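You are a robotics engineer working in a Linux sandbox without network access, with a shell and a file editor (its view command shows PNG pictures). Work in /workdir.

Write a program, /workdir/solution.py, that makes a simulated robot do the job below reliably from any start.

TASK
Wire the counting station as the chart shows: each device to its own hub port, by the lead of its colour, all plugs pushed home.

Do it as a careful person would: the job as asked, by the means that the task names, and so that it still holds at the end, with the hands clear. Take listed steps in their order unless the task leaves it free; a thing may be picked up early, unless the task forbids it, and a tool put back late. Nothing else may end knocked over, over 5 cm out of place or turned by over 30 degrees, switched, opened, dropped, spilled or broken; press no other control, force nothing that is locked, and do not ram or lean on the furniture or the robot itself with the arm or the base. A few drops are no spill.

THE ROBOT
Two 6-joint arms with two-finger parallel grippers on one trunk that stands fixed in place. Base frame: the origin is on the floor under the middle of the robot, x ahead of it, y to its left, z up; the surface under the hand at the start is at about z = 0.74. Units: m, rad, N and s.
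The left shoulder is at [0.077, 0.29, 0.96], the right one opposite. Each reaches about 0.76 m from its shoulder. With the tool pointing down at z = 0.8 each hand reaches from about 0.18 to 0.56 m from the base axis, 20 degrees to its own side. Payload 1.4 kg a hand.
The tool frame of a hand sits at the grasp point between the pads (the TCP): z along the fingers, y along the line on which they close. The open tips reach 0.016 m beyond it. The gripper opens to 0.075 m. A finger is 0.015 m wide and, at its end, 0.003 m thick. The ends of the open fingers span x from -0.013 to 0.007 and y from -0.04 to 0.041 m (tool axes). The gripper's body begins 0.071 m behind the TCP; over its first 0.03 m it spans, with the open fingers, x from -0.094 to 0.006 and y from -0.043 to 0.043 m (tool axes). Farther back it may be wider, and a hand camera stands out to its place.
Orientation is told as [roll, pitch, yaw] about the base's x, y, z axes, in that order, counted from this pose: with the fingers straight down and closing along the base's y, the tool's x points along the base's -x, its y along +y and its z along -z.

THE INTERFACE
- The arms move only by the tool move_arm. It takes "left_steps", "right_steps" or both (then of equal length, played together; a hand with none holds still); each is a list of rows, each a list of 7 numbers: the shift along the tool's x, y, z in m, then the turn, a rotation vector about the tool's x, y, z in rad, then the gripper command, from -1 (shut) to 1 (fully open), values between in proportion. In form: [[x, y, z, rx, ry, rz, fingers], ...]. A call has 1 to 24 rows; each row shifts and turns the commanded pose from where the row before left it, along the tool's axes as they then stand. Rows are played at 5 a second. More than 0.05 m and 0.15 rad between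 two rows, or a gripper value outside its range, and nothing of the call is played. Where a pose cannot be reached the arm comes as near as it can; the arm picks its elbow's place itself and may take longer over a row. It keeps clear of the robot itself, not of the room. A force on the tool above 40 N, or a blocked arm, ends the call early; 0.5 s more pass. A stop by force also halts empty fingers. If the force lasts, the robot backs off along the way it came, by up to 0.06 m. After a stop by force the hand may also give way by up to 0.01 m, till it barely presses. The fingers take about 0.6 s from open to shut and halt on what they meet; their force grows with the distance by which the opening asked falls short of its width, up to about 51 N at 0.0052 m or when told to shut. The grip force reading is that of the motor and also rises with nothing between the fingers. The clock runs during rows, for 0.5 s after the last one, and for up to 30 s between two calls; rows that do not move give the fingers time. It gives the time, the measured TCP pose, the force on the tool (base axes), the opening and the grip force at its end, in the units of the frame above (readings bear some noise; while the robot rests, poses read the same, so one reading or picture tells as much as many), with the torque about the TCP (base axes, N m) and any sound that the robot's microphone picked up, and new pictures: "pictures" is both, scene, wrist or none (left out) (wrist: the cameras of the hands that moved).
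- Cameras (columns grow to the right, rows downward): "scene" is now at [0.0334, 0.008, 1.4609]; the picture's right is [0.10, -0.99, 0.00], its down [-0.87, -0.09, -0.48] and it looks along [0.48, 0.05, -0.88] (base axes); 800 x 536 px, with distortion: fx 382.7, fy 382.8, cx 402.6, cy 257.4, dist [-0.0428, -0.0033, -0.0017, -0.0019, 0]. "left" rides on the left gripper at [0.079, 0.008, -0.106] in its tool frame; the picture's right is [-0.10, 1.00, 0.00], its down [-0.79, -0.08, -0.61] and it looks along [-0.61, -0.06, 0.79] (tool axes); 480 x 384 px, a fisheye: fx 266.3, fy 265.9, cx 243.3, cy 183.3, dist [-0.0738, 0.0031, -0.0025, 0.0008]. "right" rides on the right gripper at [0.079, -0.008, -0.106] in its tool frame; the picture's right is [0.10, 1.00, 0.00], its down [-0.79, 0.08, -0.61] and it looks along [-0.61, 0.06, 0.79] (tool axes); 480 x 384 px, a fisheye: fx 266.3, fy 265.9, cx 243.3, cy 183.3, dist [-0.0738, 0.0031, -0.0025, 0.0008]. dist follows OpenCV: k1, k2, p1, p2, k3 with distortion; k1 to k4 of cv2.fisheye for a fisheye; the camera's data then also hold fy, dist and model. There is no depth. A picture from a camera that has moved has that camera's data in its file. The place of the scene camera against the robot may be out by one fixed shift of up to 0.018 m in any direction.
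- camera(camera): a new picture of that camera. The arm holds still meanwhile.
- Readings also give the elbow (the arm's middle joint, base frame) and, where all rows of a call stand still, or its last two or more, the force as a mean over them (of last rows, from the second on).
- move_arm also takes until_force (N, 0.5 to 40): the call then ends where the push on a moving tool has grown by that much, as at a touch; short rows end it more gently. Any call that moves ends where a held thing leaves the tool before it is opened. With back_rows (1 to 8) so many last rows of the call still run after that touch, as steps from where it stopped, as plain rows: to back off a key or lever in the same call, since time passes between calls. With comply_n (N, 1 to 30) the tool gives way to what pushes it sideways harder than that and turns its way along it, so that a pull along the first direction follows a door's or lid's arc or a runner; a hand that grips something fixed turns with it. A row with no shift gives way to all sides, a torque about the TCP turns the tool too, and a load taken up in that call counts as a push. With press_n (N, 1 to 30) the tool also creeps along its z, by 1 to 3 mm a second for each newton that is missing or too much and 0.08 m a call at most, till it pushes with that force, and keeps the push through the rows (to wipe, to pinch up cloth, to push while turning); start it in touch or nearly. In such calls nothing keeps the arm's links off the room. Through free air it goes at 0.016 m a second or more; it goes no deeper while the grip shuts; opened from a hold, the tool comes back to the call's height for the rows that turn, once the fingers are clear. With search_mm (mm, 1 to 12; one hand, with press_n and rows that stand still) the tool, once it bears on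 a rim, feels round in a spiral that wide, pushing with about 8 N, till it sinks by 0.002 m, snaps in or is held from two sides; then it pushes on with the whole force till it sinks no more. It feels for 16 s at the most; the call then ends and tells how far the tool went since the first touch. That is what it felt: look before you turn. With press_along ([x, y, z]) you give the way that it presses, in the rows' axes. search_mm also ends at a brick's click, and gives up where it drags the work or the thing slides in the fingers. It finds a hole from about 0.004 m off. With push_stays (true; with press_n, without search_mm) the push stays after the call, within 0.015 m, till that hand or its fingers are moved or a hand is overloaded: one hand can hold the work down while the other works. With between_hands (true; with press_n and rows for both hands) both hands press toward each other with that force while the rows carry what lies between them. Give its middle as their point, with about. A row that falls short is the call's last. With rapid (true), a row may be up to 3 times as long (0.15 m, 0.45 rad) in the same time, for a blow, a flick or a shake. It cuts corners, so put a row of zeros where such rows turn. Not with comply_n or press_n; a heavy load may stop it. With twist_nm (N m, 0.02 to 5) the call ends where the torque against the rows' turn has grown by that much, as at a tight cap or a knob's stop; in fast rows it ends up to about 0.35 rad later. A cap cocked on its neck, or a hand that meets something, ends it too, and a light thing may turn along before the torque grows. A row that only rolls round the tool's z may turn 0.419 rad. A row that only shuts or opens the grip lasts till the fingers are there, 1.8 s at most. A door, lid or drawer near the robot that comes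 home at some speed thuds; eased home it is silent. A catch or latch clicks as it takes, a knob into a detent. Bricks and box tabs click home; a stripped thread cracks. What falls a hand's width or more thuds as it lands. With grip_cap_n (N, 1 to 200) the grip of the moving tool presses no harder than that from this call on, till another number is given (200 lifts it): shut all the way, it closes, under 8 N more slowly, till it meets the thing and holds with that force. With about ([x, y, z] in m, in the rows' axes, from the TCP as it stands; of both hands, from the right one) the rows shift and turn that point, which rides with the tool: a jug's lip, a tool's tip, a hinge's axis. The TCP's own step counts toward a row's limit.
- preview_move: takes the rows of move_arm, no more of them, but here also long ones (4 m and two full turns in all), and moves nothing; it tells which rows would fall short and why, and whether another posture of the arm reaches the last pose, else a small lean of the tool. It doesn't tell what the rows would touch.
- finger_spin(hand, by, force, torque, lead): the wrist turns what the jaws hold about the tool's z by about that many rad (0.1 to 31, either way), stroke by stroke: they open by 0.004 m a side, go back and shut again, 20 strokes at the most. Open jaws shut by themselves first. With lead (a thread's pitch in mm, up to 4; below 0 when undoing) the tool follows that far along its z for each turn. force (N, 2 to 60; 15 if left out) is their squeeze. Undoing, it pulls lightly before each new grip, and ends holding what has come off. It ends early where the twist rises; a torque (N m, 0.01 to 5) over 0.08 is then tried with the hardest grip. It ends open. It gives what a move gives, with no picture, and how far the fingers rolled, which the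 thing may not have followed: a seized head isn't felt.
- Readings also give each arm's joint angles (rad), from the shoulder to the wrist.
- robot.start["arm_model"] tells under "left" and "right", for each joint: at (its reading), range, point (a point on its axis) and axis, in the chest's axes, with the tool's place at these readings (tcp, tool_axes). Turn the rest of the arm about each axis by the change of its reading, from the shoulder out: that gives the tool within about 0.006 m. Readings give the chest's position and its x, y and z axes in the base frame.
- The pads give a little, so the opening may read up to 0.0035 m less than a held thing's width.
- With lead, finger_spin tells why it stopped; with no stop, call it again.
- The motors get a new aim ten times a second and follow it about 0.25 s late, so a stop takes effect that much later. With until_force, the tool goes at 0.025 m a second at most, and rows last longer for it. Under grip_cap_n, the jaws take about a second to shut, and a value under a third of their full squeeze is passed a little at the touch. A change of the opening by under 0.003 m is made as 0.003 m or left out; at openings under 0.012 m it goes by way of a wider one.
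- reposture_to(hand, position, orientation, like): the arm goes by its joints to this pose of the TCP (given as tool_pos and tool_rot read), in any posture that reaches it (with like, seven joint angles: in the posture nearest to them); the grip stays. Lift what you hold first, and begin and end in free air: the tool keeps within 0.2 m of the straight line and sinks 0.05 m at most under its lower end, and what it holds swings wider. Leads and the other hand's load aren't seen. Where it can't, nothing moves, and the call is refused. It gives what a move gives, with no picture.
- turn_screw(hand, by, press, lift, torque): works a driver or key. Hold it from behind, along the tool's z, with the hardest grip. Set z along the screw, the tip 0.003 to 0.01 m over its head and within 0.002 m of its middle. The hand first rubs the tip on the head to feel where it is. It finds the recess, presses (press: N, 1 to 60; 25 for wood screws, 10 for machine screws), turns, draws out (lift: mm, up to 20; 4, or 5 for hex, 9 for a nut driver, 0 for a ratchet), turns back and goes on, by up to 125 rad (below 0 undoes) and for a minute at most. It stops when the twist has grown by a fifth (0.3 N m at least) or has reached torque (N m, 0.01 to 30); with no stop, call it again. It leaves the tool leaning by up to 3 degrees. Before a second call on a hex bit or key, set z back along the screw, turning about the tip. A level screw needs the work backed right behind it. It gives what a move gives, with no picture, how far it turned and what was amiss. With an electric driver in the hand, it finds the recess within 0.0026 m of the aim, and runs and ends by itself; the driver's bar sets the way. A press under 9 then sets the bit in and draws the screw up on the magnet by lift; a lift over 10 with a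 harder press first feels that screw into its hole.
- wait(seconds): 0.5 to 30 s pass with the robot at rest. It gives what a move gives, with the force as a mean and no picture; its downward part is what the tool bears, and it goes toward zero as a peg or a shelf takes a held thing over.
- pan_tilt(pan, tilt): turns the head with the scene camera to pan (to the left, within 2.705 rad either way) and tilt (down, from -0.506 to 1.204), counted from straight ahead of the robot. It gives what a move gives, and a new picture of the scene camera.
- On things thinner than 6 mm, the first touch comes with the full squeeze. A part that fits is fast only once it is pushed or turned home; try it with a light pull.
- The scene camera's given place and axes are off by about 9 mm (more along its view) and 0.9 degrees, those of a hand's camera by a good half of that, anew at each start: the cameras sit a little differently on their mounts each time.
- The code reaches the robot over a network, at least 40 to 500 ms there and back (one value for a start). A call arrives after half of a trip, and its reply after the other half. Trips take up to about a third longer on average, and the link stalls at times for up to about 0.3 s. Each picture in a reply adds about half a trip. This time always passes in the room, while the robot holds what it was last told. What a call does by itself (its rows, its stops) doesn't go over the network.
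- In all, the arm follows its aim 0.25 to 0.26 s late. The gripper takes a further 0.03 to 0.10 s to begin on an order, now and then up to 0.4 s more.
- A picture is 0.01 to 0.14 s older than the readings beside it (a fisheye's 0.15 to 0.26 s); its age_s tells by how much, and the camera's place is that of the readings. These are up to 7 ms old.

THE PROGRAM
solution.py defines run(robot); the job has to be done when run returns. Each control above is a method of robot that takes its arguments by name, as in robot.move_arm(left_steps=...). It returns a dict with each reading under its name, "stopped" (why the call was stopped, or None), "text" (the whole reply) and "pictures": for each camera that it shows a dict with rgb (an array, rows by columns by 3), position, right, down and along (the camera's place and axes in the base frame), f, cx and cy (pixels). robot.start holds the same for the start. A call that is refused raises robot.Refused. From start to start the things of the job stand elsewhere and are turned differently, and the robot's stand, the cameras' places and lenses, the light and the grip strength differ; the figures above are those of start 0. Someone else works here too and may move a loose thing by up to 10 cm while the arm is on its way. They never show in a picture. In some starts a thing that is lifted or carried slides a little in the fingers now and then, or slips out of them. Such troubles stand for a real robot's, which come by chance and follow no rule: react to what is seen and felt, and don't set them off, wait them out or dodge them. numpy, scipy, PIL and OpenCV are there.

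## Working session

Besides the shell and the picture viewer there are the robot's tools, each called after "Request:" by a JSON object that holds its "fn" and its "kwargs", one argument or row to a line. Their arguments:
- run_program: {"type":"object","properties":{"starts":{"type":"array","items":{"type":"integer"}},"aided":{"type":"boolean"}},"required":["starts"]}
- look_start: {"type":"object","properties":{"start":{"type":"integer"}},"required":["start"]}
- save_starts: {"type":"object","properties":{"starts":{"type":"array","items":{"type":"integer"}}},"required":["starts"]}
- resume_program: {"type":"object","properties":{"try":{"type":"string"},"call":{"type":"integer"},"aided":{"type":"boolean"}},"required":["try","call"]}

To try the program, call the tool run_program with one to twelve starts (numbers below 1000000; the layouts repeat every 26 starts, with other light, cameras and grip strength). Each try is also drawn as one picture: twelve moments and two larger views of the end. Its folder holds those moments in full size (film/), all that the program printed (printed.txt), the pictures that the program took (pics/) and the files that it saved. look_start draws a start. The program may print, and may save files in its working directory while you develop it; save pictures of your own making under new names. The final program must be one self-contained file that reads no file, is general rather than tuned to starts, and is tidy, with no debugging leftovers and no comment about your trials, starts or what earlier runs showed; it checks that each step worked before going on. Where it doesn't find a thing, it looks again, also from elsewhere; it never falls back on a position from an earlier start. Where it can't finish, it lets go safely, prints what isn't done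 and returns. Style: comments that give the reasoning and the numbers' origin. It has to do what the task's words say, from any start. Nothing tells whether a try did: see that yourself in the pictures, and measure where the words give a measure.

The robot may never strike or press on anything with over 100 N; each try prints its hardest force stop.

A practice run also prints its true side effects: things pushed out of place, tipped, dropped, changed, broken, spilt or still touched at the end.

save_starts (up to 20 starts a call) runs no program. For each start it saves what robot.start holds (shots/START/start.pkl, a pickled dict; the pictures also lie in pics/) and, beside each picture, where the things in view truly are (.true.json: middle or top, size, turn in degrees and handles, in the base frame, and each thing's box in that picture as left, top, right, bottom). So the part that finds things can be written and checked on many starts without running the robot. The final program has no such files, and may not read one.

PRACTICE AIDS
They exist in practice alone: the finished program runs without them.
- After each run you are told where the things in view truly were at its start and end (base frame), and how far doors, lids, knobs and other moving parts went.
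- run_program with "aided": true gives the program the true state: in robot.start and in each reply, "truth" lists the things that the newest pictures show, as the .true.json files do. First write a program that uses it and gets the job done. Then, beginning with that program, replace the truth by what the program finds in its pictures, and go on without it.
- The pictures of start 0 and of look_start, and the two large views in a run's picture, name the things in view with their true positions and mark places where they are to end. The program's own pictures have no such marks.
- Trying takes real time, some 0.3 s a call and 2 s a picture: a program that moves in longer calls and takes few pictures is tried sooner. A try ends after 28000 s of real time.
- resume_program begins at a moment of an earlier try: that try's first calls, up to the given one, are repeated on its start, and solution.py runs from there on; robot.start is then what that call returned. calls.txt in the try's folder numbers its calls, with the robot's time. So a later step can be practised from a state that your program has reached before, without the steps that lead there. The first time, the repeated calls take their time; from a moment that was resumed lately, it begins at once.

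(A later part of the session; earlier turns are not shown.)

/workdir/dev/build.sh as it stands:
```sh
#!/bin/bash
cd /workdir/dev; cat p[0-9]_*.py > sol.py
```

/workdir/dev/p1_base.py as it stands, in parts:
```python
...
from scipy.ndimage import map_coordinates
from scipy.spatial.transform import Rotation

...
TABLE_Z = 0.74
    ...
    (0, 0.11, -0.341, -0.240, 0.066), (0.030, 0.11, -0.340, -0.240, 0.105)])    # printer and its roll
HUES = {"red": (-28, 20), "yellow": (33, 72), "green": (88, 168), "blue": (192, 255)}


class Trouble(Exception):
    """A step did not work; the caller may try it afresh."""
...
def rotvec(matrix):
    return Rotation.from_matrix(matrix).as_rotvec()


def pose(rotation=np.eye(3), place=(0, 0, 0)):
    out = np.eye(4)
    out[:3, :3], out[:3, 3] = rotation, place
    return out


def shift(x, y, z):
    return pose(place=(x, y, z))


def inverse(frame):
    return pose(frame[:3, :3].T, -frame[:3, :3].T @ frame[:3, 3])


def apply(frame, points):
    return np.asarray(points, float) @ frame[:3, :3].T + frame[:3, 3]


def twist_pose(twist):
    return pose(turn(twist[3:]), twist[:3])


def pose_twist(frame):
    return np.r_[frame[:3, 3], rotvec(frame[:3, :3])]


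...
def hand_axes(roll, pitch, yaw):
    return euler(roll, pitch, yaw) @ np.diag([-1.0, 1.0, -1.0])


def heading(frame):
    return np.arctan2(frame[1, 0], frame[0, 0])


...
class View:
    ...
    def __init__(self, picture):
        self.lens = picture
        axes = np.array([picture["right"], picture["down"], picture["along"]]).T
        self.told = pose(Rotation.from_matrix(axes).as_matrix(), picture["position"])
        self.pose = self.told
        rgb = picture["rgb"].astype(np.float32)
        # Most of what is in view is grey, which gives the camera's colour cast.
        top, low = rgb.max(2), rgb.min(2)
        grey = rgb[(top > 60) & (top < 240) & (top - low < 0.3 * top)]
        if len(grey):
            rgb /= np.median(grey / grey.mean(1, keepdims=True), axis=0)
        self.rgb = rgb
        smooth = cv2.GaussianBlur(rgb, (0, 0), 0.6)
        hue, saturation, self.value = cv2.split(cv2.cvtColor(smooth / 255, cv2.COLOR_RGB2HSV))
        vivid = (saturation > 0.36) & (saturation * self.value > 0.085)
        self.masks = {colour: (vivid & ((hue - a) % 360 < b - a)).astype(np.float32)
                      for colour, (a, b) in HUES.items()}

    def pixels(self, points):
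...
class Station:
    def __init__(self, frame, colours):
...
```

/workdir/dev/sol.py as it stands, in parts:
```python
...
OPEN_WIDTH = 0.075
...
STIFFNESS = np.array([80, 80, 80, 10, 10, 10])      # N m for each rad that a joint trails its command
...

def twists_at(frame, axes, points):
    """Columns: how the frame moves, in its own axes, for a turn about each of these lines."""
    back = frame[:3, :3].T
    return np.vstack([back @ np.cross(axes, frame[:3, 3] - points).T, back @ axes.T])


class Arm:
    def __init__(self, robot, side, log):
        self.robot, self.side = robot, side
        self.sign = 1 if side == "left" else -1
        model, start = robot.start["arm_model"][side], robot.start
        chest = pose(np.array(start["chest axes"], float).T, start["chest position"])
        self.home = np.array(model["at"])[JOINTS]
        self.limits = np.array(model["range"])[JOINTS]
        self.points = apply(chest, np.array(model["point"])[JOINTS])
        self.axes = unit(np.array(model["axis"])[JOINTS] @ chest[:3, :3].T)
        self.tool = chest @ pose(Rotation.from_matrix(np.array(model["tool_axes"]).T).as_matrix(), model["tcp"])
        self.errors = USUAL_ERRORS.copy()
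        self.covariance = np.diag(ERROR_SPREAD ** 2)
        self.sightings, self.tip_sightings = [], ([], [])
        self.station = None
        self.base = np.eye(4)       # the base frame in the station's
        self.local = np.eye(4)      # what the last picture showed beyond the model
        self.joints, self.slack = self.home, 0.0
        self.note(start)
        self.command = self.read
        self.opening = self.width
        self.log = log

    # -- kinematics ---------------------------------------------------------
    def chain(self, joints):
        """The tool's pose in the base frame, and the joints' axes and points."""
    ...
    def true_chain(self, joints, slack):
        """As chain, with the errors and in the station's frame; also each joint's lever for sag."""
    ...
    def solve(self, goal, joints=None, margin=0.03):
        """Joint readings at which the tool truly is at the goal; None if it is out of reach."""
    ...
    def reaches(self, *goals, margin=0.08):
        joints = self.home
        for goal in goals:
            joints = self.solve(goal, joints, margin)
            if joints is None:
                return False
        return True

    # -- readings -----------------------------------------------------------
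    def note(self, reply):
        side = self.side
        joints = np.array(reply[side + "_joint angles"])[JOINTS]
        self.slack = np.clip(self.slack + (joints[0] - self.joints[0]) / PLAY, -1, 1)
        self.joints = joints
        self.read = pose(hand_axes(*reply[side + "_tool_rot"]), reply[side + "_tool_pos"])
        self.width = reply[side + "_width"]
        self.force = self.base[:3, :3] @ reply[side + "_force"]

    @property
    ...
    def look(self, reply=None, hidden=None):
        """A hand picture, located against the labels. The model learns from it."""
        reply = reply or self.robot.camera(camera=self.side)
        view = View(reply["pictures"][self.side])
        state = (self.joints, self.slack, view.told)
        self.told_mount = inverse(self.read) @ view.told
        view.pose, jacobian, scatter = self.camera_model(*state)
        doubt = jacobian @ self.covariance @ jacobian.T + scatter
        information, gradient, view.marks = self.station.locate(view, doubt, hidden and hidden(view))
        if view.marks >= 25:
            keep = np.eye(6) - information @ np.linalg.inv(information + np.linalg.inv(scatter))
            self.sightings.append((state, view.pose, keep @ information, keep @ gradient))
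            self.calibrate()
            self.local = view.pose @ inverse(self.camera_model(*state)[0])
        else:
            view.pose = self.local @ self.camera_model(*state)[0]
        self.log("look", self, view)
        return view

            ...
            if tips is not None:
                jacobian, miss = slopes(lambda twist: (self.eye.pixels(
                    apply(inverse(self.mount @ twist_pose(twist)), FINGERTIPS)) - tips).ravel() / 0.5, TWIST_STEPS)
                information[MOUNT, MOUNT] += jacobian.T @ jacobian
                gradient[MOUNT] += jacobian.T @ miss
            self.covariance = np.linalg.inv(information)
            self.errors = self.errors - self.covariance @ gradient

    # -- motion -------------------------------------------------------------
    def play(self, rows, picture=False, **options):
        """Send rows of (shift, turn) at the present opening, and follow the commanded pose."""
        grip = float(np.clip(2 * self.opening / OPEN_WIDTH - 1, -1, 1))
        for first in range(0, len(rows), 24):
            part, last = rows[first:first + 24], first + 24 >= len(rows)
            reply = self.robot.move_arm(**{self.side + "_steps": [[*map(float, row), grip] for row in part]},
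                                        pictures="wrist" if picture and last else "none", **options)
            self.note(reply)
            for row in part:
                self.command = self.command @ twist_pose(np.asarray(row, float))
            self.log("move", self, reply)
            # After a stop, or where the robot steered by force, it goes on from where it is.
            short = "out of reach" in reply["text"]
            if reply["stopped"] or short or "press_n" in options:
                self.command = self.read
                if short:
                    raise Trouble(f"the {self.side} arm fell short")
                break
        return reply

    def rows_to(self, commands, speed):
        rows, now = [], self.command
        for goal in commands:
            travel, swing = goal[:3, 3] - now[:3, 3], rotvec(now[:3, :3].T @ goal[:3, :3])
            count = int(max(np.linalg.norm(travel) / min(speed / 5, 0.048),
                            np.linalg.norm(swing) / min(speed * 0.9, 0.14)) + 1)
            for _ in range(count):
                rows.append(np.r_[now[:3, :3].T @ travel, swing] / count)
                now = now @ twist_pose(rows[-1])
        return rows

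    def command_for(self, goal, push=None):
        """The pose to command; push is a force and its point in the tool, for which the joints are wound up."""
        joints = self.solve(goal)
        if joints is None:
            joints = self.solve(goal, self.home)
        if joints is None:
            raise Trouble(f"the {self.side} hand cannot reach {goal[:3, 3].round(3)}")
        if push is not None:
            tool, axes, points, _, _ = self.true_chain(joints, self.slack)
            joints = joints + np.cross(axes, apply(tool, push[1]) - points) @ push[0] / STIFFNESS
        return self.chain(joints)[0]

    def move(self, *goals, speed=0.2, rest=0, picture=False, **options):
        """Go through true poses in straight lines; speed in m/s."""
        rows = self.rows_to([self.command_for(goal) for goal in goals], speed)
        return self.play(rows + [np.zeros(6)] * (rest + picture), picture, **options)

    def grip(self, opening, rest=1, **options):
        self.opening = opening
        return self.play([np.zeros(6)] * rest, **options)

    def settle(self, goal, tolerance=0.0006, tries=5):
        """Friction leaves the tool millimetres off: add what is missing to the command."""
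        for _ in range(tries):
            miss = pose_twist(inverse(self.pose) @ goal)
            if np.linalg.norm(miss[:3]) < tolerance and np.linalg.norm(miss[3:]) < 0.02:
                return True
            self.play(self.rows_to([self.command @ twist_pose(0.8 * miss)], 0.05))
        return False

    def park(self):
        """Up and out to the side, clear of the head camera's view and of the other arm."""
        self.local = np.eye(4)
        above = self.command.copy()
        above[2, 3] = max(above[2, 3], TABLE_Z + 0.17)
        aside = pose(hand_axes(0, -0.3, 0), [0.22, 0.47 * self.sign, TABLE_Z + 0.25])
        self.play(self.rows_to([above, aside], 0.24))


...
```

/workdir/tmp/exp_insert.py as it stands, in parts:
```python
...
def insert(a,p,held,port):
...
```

```bash
cd /workdir; ls runs/012_start3/pics | grep scene.png; python3 -c "
import cv2,numpy as np,glob
F=sorted(glob.glob('runs/012_start3/pics/*scene.png'))
a=[cv2.resize(cv2.imread(f)[130:370,130:690],None,fx=2.5,fy=2.5,interpolation=cv2.INTER_CUBIC) for f in (F[1],F[-1])]
cv2.imwrite('tmp/a.png',np.vstack(a))"; cat tmp/ortho.py
```

```text
000_scene.png
003_scene.png
021_scene.png
070_scene.png
import sys; sys.path.insert(0,'/workdir/dev')
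from lib0 import *
run='runs/004_start0'
st,log=pickle.load(open(run+'/log.pkl','rb'));P,out=pickle.load(open(run+'/ba.pkl','rb'))
sc=P[3]/0.044
def label(i):
    if i<4:
        R=expm([0,0,P[2]]);return T(R,np.array([P[0],P[1],P[6]])+R@[0,(1.5-i)*P[3],0])
    d=P[9+4*(i-4):13+4*(i-4)];return T(expm([0,0,d[2]]),[d[0],d[1],d[3]])
tiles=[]
for i in (4,5,1,6,7,3):
    L=label(i);y,z=np.meshgrid(np.arange(60,-60,-.2),np.arange(30,-50,-.2));X=tf(L,np.stack([0*y,y,z],-1)*sc/1000);ims=[]
    for n,h,C,H in out:
        p=log[n]['pictures'][h];c=(inv(L)@C)[:3,3]
        if np.linalg.norm(c)>0.26 or abs(c[1])>0.12: continue
        u=proj(p,tf(inv(C),X)).astype(np.float32)
        ims.append(cv2.remap(p['rgb'],u[...,0],u[...,1],cv2.INTER_CUBIC))
    im=np.percentile(np.array(ims),70,axis=0).astype(np.uint8)[...,::-1].copy()
    im=np.clip(im*1.4,0,255).astype(np.uint8)
    for k in range(0,400,25): cv2.line(im,(0,k),(8,k),(0,0,255));
    for k in range(0,400,50): cv2.putText(im,str(30-k//5),(10,k+4),0,.4,(0,0,255))
    for k in range(0,600,25): cv2.line(im,(k,0),(k,8),(0,0,255))
    tiles.append(im)
    print(i,(inv(label(1))@L)[:3,3]/sc+[0,0.022,0],len(ims))
cv2.imwrite('tmp/m.png',np.vstack([np.hstack(tiles[:3]),np.hstack(tiles[3:])]))
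```

View /workdir/tmp/a.png

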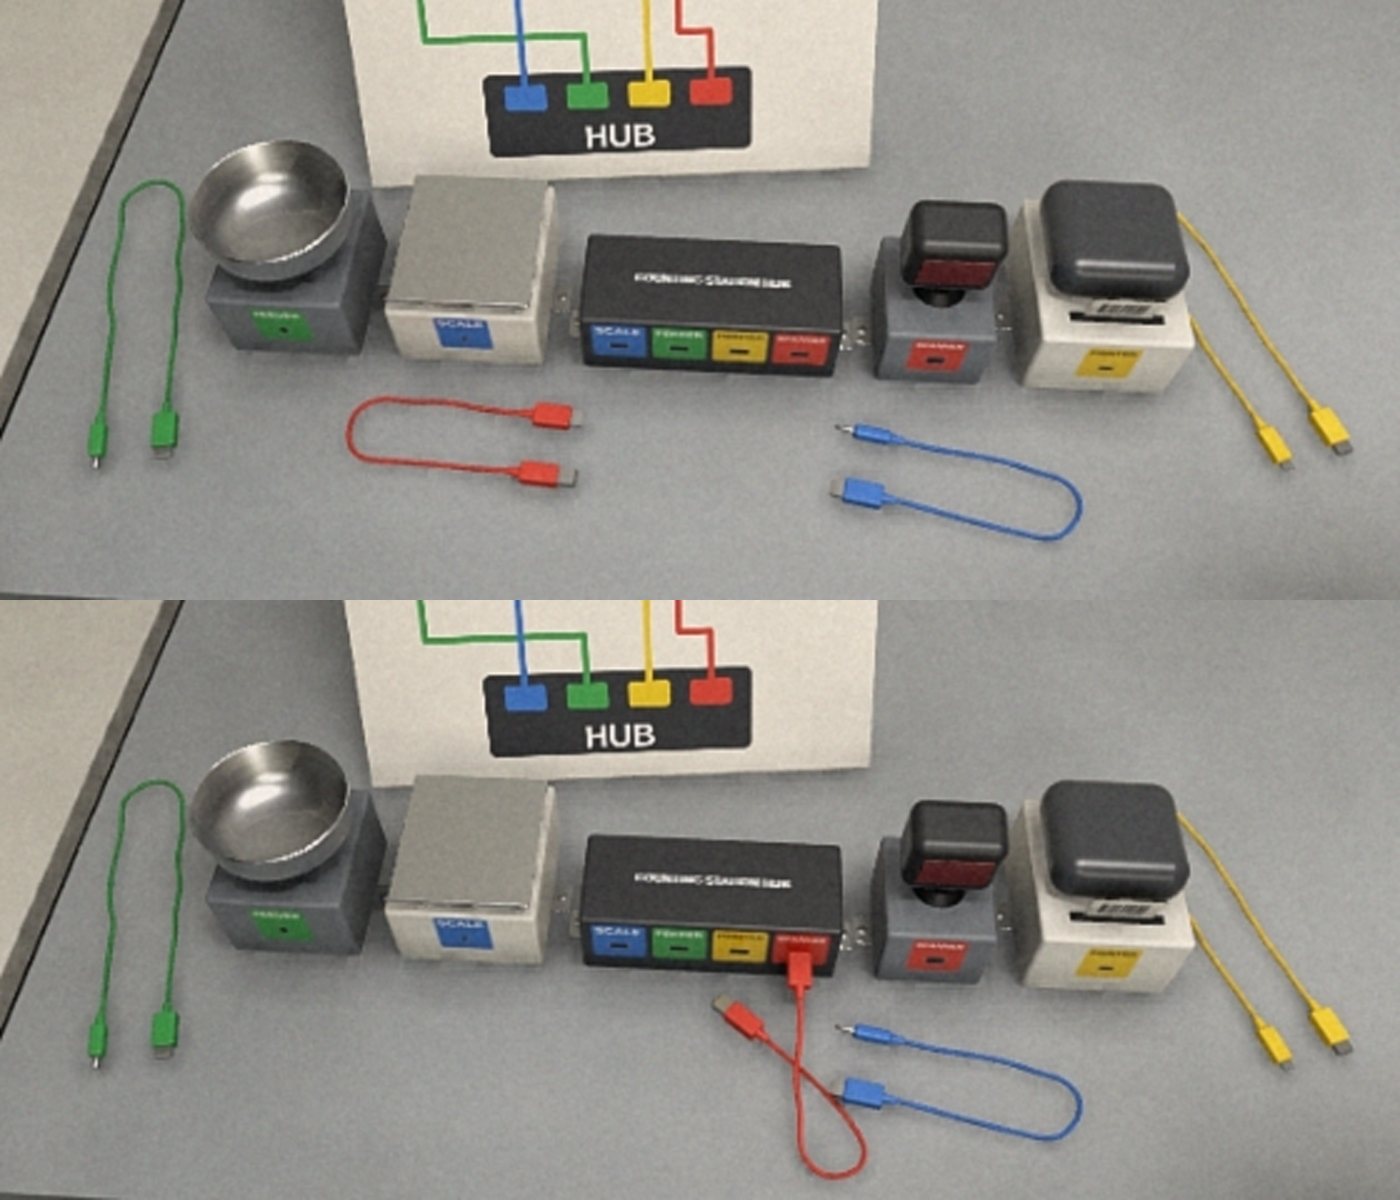

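```bash
cd /workdir; cat > tmp/lay.py <<'E'
import sys,pickle,json; sys.path.insert(0,'/workdir/dev')
from sol import *
np.set_printoptions(linewidth=220,suppress=True)
st=pickle.load(open('shots/0/start.pkl','rb'))
print(np.round(st['arm_model']['left']['range'],2).tolist())
print([k for k in st if k not in('pictures',)])
tiles=[]
for s in range(13):
    st=pickle.load(open('shots/%d/start.pkl'%s,'rb'))
    T=json.load(open('shots/%d/pics/000_scene.true.json'%s))['things']
    ch=[t for t in T if t['name']=='wiring chart'][0]
    print(s,'chart',ch['centre'][:2],ch['yaw'],[(t['name'],t['centre'][:2]) for t in T if not any(w in t['name'] for w in('plug','lead','chart'))][:4])
    im=st['pictures']['scene']['rgb'][100:420,:,::-1]
    tiles.append(cv2.resize(im,None,fx=.66,fy=.66,interpolation=cv2.INTER_AREA))
tiles=tiles[:12]
cv2.imwrite('tmp/a.png',np.vstack([np.hstack(tiles[i:i+3]) for i in range(0,12,3)]))
E
python3 tmp/lay.py; tail -5 runs/012_start3/calls.txt; grep -n "peck\|push\|held\|standoff" runs/012_start3/printed.txt
```

```text
[[-2.58, 3.02], [-1.54, 2.06], [0.0, 0.0], [0.03, 3.05], [-1.54, 1.54], [0.03, 3.11], [-2.06, 2.06]]
['stopped', 'text', 't', 'left_tool_pos', 'left_tool_rot', 'left_force', 'left_ft_torque', 'left_width', 'left_finger_force', 'left_joint angles', 'left_elbow', 'right_tool_pos', 'right_tool_rot', 'right_force', 'right_ft_torque', 'right_width', 'right_finger_force', 'right_joint angles', 'right_elbow', 'chest position', 'chest axes', 'head pan, tilt', 'arm_model']
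0 chart [0.698, 0.005] -100.0 []
72 139.3 s move_arm
73 141.3 s move_arm
74 143.9 s move_arm
75 149.9 s move_arm
76 156.1 s move_arm
19:held [-12.2  -0.2  26.1] [ 179.7  -33.9 -179.9]
22:held [-12.   -0.3  25.4] [ 179.1  -34.3 -179.4] 0.813285145084834
25:held [-10.9  -0.7  24.7] [ 178.8  -35.1 -179.2] 0.811991836399255
28:standoff [-8.9 -3.2  2.5]
32:peck 0 [-0.1  1.9 -0.6] [ -9.1 -64.1  33.4] [0.1 0.4 0. ]
36:peck 1 [-0.1  0.8 -3. ] [ -9.1 -65.2  31. ] [ 0.3  0.4 -0.1]
40:peck 2 [ 0.1 -1.9  4.4] [ -8.9 -67.9  38.5] [ 0.   0.2 -0.2]
44:peck 3 [ 0.8 -0.2  0.2] [ -8.2 -66.1  34.2] [ 0.3  0.1 -0.3]
47:push 2 [ 1.2  0.2 -0.1] [ -7.8 -65.8  33.9] [ 0.2  0.2 -0.2]
50:push 3.5 [ 1.8 -0.2  0. ] [ -7.2 -66.2  34.1] [ 0.   0.  -0.2]
53:push 5 [ 2.2 -0.2  0. ] [ -6.8 -66.2  34. ] [-0.  -0.  -0.2]
56:push 5 [ 2.6 -0.3 -0.1] [ -6.4 -66.3  34. ] [ 0.1  0.5 -0.4]
59:push 6 [ 2.7 -0.2 -0.2] [ -6.3 -66.2  33.9] [ 0.2  0.6 -0.5]
62:push 9 [ 4.2  0.  -0.3] [ -4.8 -65.9  33.8] [ 0.   0.7 -0.5]
65:push 12 [ 4.4 -0.1 -0.7] [ -4.6 -66.1  33.4] [-0.1  0.8 -0.4]
68:push 16 [ 9.1  0.  -0.4] [  0.1 -65.9  33.7] [-0.7  0.4 -0.1]
71:push 20 [ 9.1  0.1 -0.2] [  0.1 -65.9  33.8] [-1.5  0.1  0. ]
74:push 24 [9.  0.2 0.3] [  0.  -65.8  34.3] [-1.3  0.2 -0.1]
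77:push 0 [ 9.2 -0.1  0.3] [  0.2 -66.   34.3] [-0.9 -0.3 -0.1]
80:push -3 [8.9 0.  0.7] [ -0.1 -66.   34.6] [-0.2 -0.5  0.4]
83:push 0 [9.  0.1 0.6] [ -0.  -65.9  34.5] [ 0.1 -0.7  0.1]
103:held [-10.1   2.   26.4] [-179.7  -35.4  179.8]
106:held [-10.6   0.5  25.8] [179.8 -35.4 178.9] 0.7645700151539473
109:held [-10.7   0.6  26.1] [179.8 -35.9 179.1] 0.7513583012220822
112:standoff [-4.9 -1.5  1.7]
116:peck 0 [ 2.9  0.5 -0.3] [ -10.1 -164.6   33.8] [-0.   0.4  0.1]
119:push 2 [ 3.1  0.5 -0.2] [  -9.9 -164.6   33.9] [-0.   0.4  0.2]
122:push 3.5 [ 3.8  0.5 -0.3] [  -9.2 -164.6   33.8] [0.2 0.4 0.2]
125:push 5 [ 3.9  0.6 -0.3] [  -9.1 -164.5   33.8] [0.3 0.4 0.2]
128:push 5 [ 7.9  0.7 -0.4] [  -5.1 -164.5   33.8] [-0.3  0.9  0.4]
131:push 6 [ 8.   0.7 -0.4] [  -5.  -164.5   33.9] [-0.3  1.3  0.3]
134:push 9 [ 9.   0.7 -0.6] [  -4.  -164.5   33.7] [-0.2  1.2  0.4]
137:push 12 [ 9.1  0.6 -0.4] [  -3.9 -164.6   33.8] [-0.1  1.1  0.4]
140:push 16 [13.6  0.6 -0.5] [   0.6 -164.5   33.6] [0.4 0.5 0.1]
143:push 20 [13.7  0.5 -0.3] [   0.7 -164.6   33.6] [ 0.7 -0.7 -0. ]
151:    a=arms[h];p,held=pick(a,robot,S,name,y0);insert(a,p,held,port);a.park()
154:    r=a.play(a.rows_to([at(d,f)],0.04)+[np.zeros(6)],True);vv=a.look(r);e=where();print('push',f,(e*1000).round(1),showp(p.frame))Traceback (most recent call last):
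  File "/workdir/tmp/lay.py", line 11, in <module>
    ch=[t for t in T if t['name']=='wiring chart'][0]
       ~~~~~~~~~~~~~~~~~~~~~~~~~~~~~~~~~~~~~~~~~~~^^^
IndexError: list index out of range
```

View /workdir/tmp/a.png

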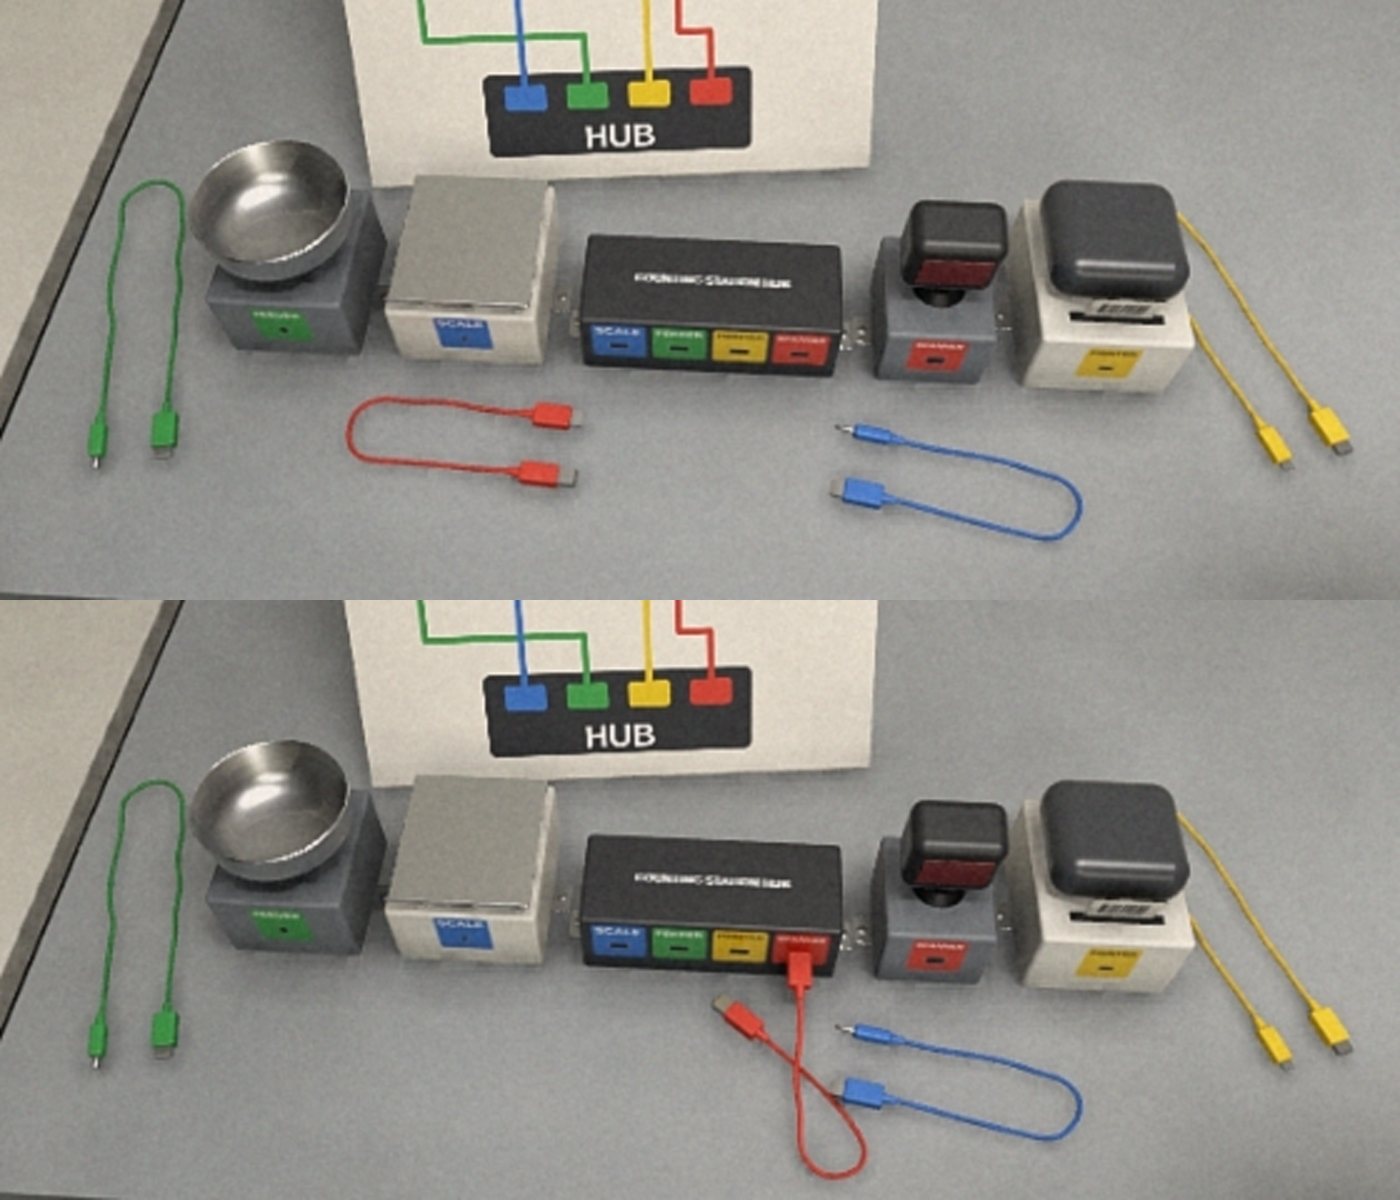

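```bash
cd /workdir; sed -i '/ch=\[t for/d;/print(s,.chart/d' tmp/lay.py; python3 tmp/lay.py >/dev/null
```

```text
(no output)
```

View /workdir/tmp/a.png

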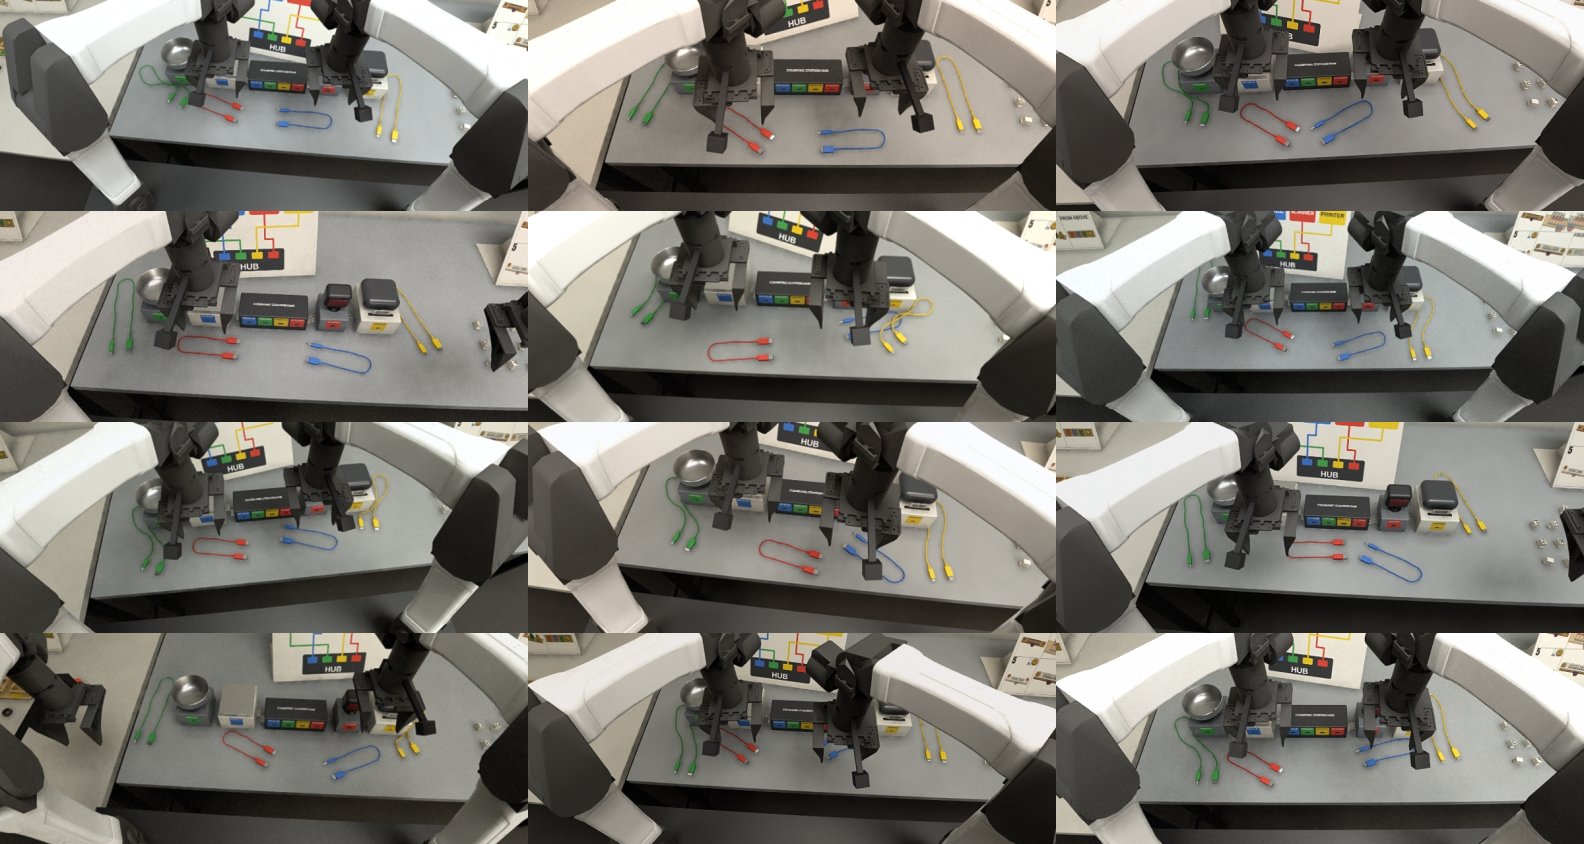

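```bash
cd /workdir/dev; python3 - <<'E'
import re
s=open('p1_base.py').read()
s=s.replace('''HUES = {"red": (-28, 20), "yellow": (33, 72), "green": (88, 168), "blue": (192, 255)}
''','''COLOURS = {             # hue from, hue to, least saturation (about half of a plug's own; the table has under 0.1)
    "red": (-28, 20, 0.36), "yellow": (33, 72, 0.40), "green": (88, 168, 0.27), "blue": (192, 255, 0.33)}
''')
s=s.replace('''        vivid = (saturation > 0.36) & (saturation * self.value > 0.085)
        self.masks = {colour: (vivid & ((hue - a) % 360 < b - a)).astype(np.float32)
                      for colour, (a, b) in HUES.items()}
''','''        saturation *= saturation * self.value > 0.075       # the grain of dark things is no colour
        self.tints = {colour: saturation / least * ((hue - a) % 360 < b - a)
                      for colour, (a, b, least) in COLOURS.items()}
        self.masks = {colour: (tint > 1).astype(np.float32) for colour, tint in self.tints.items()}
''')
s=s.replace('HUES','COLOURS')
s=s.replace('''def heading(frame):''','''def hand_angles(frame):
    return Rotation.from_matrix(frame[:3, :3] @ np.diag([-1.0, 1.0, -1.0])).as_euler("xyz")


def raised(frame, height):
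    """The pose moved straight up to that height, unless it is higher already."""
    return shift(0, 0, max(0, height - frame[2, 3])) @ frame


def heading(frame):''')
s=s.replace("from scipy.spatial.transform import Rotation","from scipy.spatial import cKDTree\nfrom scipy.spatial.transform import Rotation")
open('p1_base.py','w').write(s)

s=open('p2_arm.py').read()
s=s.replace("def __init__(self, robot, side, log):","def __init__(self, robot, side):").replace("        self.log = log\n","        self.sounds = []\n")
s=s.replace('''        self.log("look", self, view)\n''','')
s=s.replace('''        reply = reply or self.robot.camera(camera=self.side)
''','''        if reply is None or self.side not in reply["pictures"]:
            reply = self.robot.camera(camera=self.side)
''')
s=s.replace('''def twists_at(''','''SAFE_Z = 0.15                   # with the tool this high, the whole hand clears every device


def hand_shape(opening):
    """Spheres (x, y, z, radius) in the tool's frame that outline the hand, from the pictures and the robot's data."""
    h = opening / 2
    tip, knee, heel = (0.005, h + 0.002, 0.016), (0.012, h + 0.006, -0.022), (0.008, h + 0.024, -0.058)
    nose, brow = (-0.018, h + 0.003, -0.001), (-0.088, h + 0.012, -0.06)
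    front, back = (-0.094, 0.046, -0.071), (0.008, 0.05, -0.071)
    lines = [(tip, knee), (knee, heel), (tip, nose), (nose, brow), (nose, heel), (brow, heel),
             (front, back), (front, (-0.094, 0, -0.071)), (back, (0.008, 0.05, -0.1))]
    points = np.concatenate([np.linspace(a, b, 8) for a, b in lines])
    points = np.r_[points, points * [1, -1, 1]]
    return np.r_[np.c_[points, np.zeros(len(points))], [CAMERA_BALL, (-0.04, 0, -0.15, 0.05)]]


CAMERA_BALL = (0.079, 0, -0.106, 0.028)


def box_gaps(points, boxes):
    """Each point's distance from the nearest of these boxes, which stand on the table."""
    x, y, z = (points[:, axis, None] for axis in range(3))
    outside = [np.maximum(boxes[:, 0] - x, x - boxes[:, 1]), np.maximum(boxes[:, 2] - y, y - boxes[:, 3]), z - boxes[:, 4]]
    return np.linalg.norm(np.maximum(outside, 0), axis=0).min(1)


def twists_at(''')
a=s.index("    # -- motion ---")
s=s[:a]+'''    # -- motion -------------------------------------------------------------
    def play(self, rows, picture=False, may_stop=False):
        """Send rows of (shift, turn) at the present opening, and follow the commanded pose."""
        grip = float(np.clip(2 * self.opening / OPEN_WIDTH - 1, -1, 1))
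        for first in range(0, len(rows), 24):
            part, last = rows[first:first + 24], first + 24 >= len(rows)
            reply = self.robot.move_arm(**{self.side + "_steps": [[*map(float, row), grip] for row in part]},
                                        pictures="wrist" if picture and last else "none")
            self.note(reply)
            for row in part:
                self.command = self.command @ twist_pose(np.asarray(row, float))
            # After a stop the robot goes on from where it is.
            why = reply["stopped"] or ("out of reach" in reply["text"] and "out of reach")
            if why:
                self.command = self.read
                if not may_stop:
                    raise Trouble(f"the {self.side} arm stopped ({why})")
                break
        return reply

    def rows_to(self, commands, speed):
        rows, now = [], self.command
        for goal in commands:
            travel, swing = goal[:3, 3] - now[:3, 3], rotvec(now[:3, :3].T @ goal[:3, :3])
            count = int(max(np.linalg.norm(travel) / min(speed / 5, 0.048),
                            np.linalg.norm(swing) / min(speed * 0.9, 0.14)) + 1)
            for _ in range(count):
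                rows.append(np.r_[now[:3, :3].T @ travel, swing] / count)
                now = now @ twist_pose(rows[-1])
        return rows

    def joints_for(self, goal, near=None):
        for joints in (near, self.home):
            joints = self.solve(goal, joints)
            if joints is not None:
                return joints
        raise Trouble(f"the {self.side} hand cannot reach {goal[:3, 3].round(3)}")

    def command_for(self, goal, push=None):
        """The pose to command; push is a force and its point in the tool, for which the joints are wound up."""
        joints = self.joints_for(goal)
        if push is not None:
            tool, axes, points, _, _ = self.true_chain(joints, self.slack)
            joints = joints + np.cross(axes, apply(tool, push[1]) - points) @ push[0] / STIFFNESS
        return self.chain(joints)[0]

    def move(self, *goals, speed=0.2, rest=0, picture=False):
        """Go through true poses; speed in m/s. The yaw never passes 180 degrees, which no wrist can."""
        commands, now, joints = [], self.pose, self.joints
        for goal in goals:
            a, b = (np.r_[frame[:3, 3], hand_angles(frame)] for frame in (now, goal))
            count = int(max(np.linalg.norm((b - a)[:3]) / min(speed / 5, 0.048),
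                            np.linalg.norm((b - a)[3:]) / min(speed * 0.9, 0.14)) * 1.1 + 1)
            way = [joints]
            for point in np.linspace(a, b, count + 1)[1:]:
                way.append(self.solve(pose(hand_axes(*point[3:]), point[:3]), way[-1]))
                if way[-1] is None:     # the straight way leaves the reach; the way by the joints never does
                    way = np.linspace(joints, self.joints_for(goal, joints), count + 1)
                    break
            commands += [self.chain(step)[0] for step in way[1:]]
            now, joints = goal, way[-1]
        return self.play(self.rows_to(commands, speed) + [np.zeros(6)] * (rest + picture), picture)

    def travel(self, goal, height=SAFE_Z, **options):
        """Straight up, across at that height, and straight down to the goal."""
        self.local = np.eye(4)
        return self.move(self.highest(self.pose, height), self.highest(goal, height), goal, **options)

    def highest(self, frame, height):
        """The pose raised as near to that height as the arm can."""
        for z in np.arange(height, frame[2, 3], -0.02):
            if self.reaches(raised(frame, z), margin=0.04):
                return raised(frame, z)
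        return frame

    def grip(self, opening, rest=1, **options):
        self.opening = opening
        return self.play([np.zeros(6)] * rest, **options)

    def settle(self, goal, tolerance=0.0006, tries=5):
        """Friction leaves the tool millimetres off: add what is missing to the command."""
        for _ in range(tries):
            miss = pose_twist(inverse(self.pose) @ goal)
            if np.linalg.norm(miss[:3]) < tolerance and np.linalg.norm(miss[3:]) < 0.02:
                return True
            self.play(self.rows_to([self.command @ twist_pose(0.8 * miss)], 0.05))
        return False

    def park(self):
        """Up and out to the side, clear of the head camera's view and of the other arm."""
        place, angles = [0.22, 0.47 * self.sign, TABLE_Z + 0.25], [0, -0.3, 0]
        aside = pose(hand_axes(*angles), place)
        if np.linalg.norm(self.read[:3, 3] - place) < 0.03:
            return
        self.local = np.eye(4)
        self.move(self.highest(self.pose, self.base[2, 3] + TABLE_Z + SAFE_Z), self.base @ aside, speed=0.24)
        # This makes the commanded pose exactly known again, whatever stops there were.
        self.note(self.robot.reposture_to(hand=self.side, position=place, orientation=angles))
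        self.command = aside
'''
s=s.replace('''        self.force = self.base[:3, :3] @ reply[side + "_force"]
''','''        if reply.get("heard"):
            self.sounds.append(str(reply["heard"]))
''')
s=s.replace('''        self.note(start)
        self.command = self.read
        self.opening = self.width
        self.sounds = []
''','''        self.sounds = []
        self.note(start)
        self.command = self.read
        self.opening = self.width
''')
s=s.replace('''    # -- readings ---''','''    def clearance(self, tool, opening, boxes):
        """The hand's least distance from the boxes, the table (but for the fingers) and the robot's own stand."""
        shape = hand_shape(opening)
        points, radii = apply(tool, shape[:, :3]), shape[:, 3]
        # The stand's plate begins 0.16 m ahead of the base's origin and is 0.83 m high; the arm keeps off it.
        x, y, z = apply(inverse(self.base), points).T
        stand = np.maximum(np.maximum(x - 0.165, z - 0.835), np.abs(y) - 0.43) - radii
        table = (points[:, 2] - radii)[shape[:, 2] < -0.03]
        return min((box_gaps(points, boxes) - radii).min(), stand.min(), table.min() - 0.01)

    # -- readings ---''')
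open('p2_arm.py','w').write(s)
E
cat > /workdir/solution.py <<'E'
import sys; sys.path.insert(0,'/workdir/dev')
from sol import *
np.set_printoptions(linewidth=200,suppress=True,precision=4)
def run(robot):
    a=Arm(robot,'left')
    a.base=shift(0,0,-0.74);a.errors[:]=0
    for k in range(2):
        r=a.move(pose(hand_axes(0,-0.5,0.3),[0.33,0.2,0.2]))
        print(r['t'],pose_twist(inverse(a.command)@a.read))
        if k: a.command=a.command@twist_pose(np.array([0.005,0.005,0.005,0.04,0.03,0.02]))
        a.opening=0.03
        a.park()
        print(pose_twist(inverse(a.command)@a.read),a.width)
    r=a.move(pose(hand_axes(0,-0.5,0.3),[0.33,0.2,0.2]))
    print(r['t'],pose_twist(inverse(a.command)@a.read))
    print(r['text']);print(r.keys())
E
./build.sh
```

```text
(no output)
```

Request:
{"fn": "run_program", "kwargs": {
  "starts": [3],
  "aided": true
}}

```text
start 3: the program ran to its end; ended at 14 s after 7 calls; force stops 0; side effects: none; picture: runs/014_start3/film.png
truly, at the start (base frame, m): green lead middle [0.515, 0.461, 0.742]; green flat plug middle [0.387, 0.405, 0.745], turned 104.0 degrees; green barrel plug middle [0.376, 0.452, 0.745], turned 104.0 degrees; blue lead middle [0.372, -0.198, 0.742]; blue flat plug middle [0.365, -0.103, 0.745], turned -10.0 degrees; blue jack plug middle [0.413, -0.11, 0.745], turned -10.0 degrees; red lead middle [0.398, 0.213, 0.742]; red flat plug middle [0.415, 0.123, 0.745], turned 176.0 degrees; red square plug middle [0.367, 0.125, 0.746], turned 176.0 degrees; yellow lead middle [0.55, -0.385, 0.742]; yellow flat plug middle [0.436, -0.454, 0.745], turned 111.0 degrees; yellow slim plug middle [0.42, -0.409, 0.744], turned 111.0 degrees; blank block middle [0.378, -0.591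, 0.75], turned -13.0 degrees; figure five block middle [0.436, -0.591, 0.752], turned -84.0 degrees; letter f block middle [0.376, -0.649, 0.752], turned -78.0 degrees; letter r block middle [0.439, -0.644, 0.752], turned -76.0 degrees
truly, at the end (base frame, m): green lead middle [0.515, 0.461, 0.742]; green flat plug middle [0.387, 0.405, 0.745], turned 104.0 degrees; green barrel plug middle [0.376, 0.452, 0.745], turned 104.0 degrees; blue lead middle [0.372, -0.198, 0.742]; blue flat plug middle [0.365, -0.103, 0.745], turned -10.0 degrees; blue jack plug middle [0.413, -0.11, 0.745], turned -10.0 degrees; red lead middle [0.398, 0.213, 0.742]; red flat plug middle [0.415, 0.123, 0.745], turned 176.0 degrees; red square plug middle [0.367, 0.125, 0.746], turned 176.0 degrees; yellow lead middle [0.55, -0.385, 0.742]; yellow flat plug middle [0.436, -0.454, 0.745], turned 111.0 degrees; yellow slim plug middle [0.42, -0.409, 0.744], turned 111.0 degrees; blank block middle [0.378, -0.591, 0.75], turned -13.0 degrees; figure five block middle [0.436, -0.591, 0.752], turned -84.0 degrees; letter f block middle [0.376, -0.649, 0.752], turned -78.0 degrees; letter r block middle [0.439, -0.644, 0.752], turned -76.0 degrees
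1.6 [ 0.001  -0.0019 -0.0008  0.0068  0.008   0.0088]
[ 0.0009 -0.0003  0.0011  0.0006  0.001   0.0019] 0.0304
7.5 [ 0.0014  0.0041  0.0004 -0.0036  0.006   0.0009]
[ 0.0015 -0.0025  0.0003 -0.0026  0.003  -0.0019] 0.0304
13.6 [ 0.002   0.0018 -0.0004 -0.0007  0.005   0.0062]
t: 13.6
left_tool_pos: [0.3276, 0.2012, 0.9394]
left_tool_rot: [0.004, -0.495, 0.293]
left_force: [-1.1, 1.1, 0.9]
left_ft_torque: [0.01, 0.0, -0.03]
left_width: 0.0304
left_finger_force: 0.1
left_joint angles: [0.45, -0.154, 0.0, 2.145, 0.773, 1.901, 0.681]
left_elbow: [0.042, 0.3092, 1.221]
right_tool_pos: [0.2659, -0.4547, 0.9783]
right_tool_rot: [-0.014, -0.002, -0.002]
right_force: [-0.2, 0.4, -0.2]
right_ft_torque: [0.02, 0.03, -0.01]
right_width: 0.075
right_finger_force: 0.1
right_joint angles: [-0.548, 0.073, 0.0, 1.756, 1.304, 1.581, -0.546]
right_elbow: [0.094, -0.3209, 1.2229]
left joints allow a turn about the tool's z of: [2.967, -1.396]
chest position: [-0.0, -0.0001, 0.96]
chest axes: [[1.0, 0.0, 0.0], [0.0, 1.0, 0.0], [0.0, 0.0, 1.0]]
head pan, tilt: [0.049, 0.99]
dict_keys(['stopped', 'text', 't', 'left_tool_pos', 'left_tool_rot', 'left_force', 'left_ft_torque', 'left_width', 'left_finger_force', 'left_joint angles', 'left_elbow', 'right_tool_pos', 'right_tool_rot', 'right_force', 'right_ft_torque', 'right_width', 'right_finger_force', 'right_joint angles', 'right_elbow', "left joints allow a turn about the tool's z of", 'chest position', 'chest axes', 'head pan, tilt', 'truth', 'pictures'])
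```

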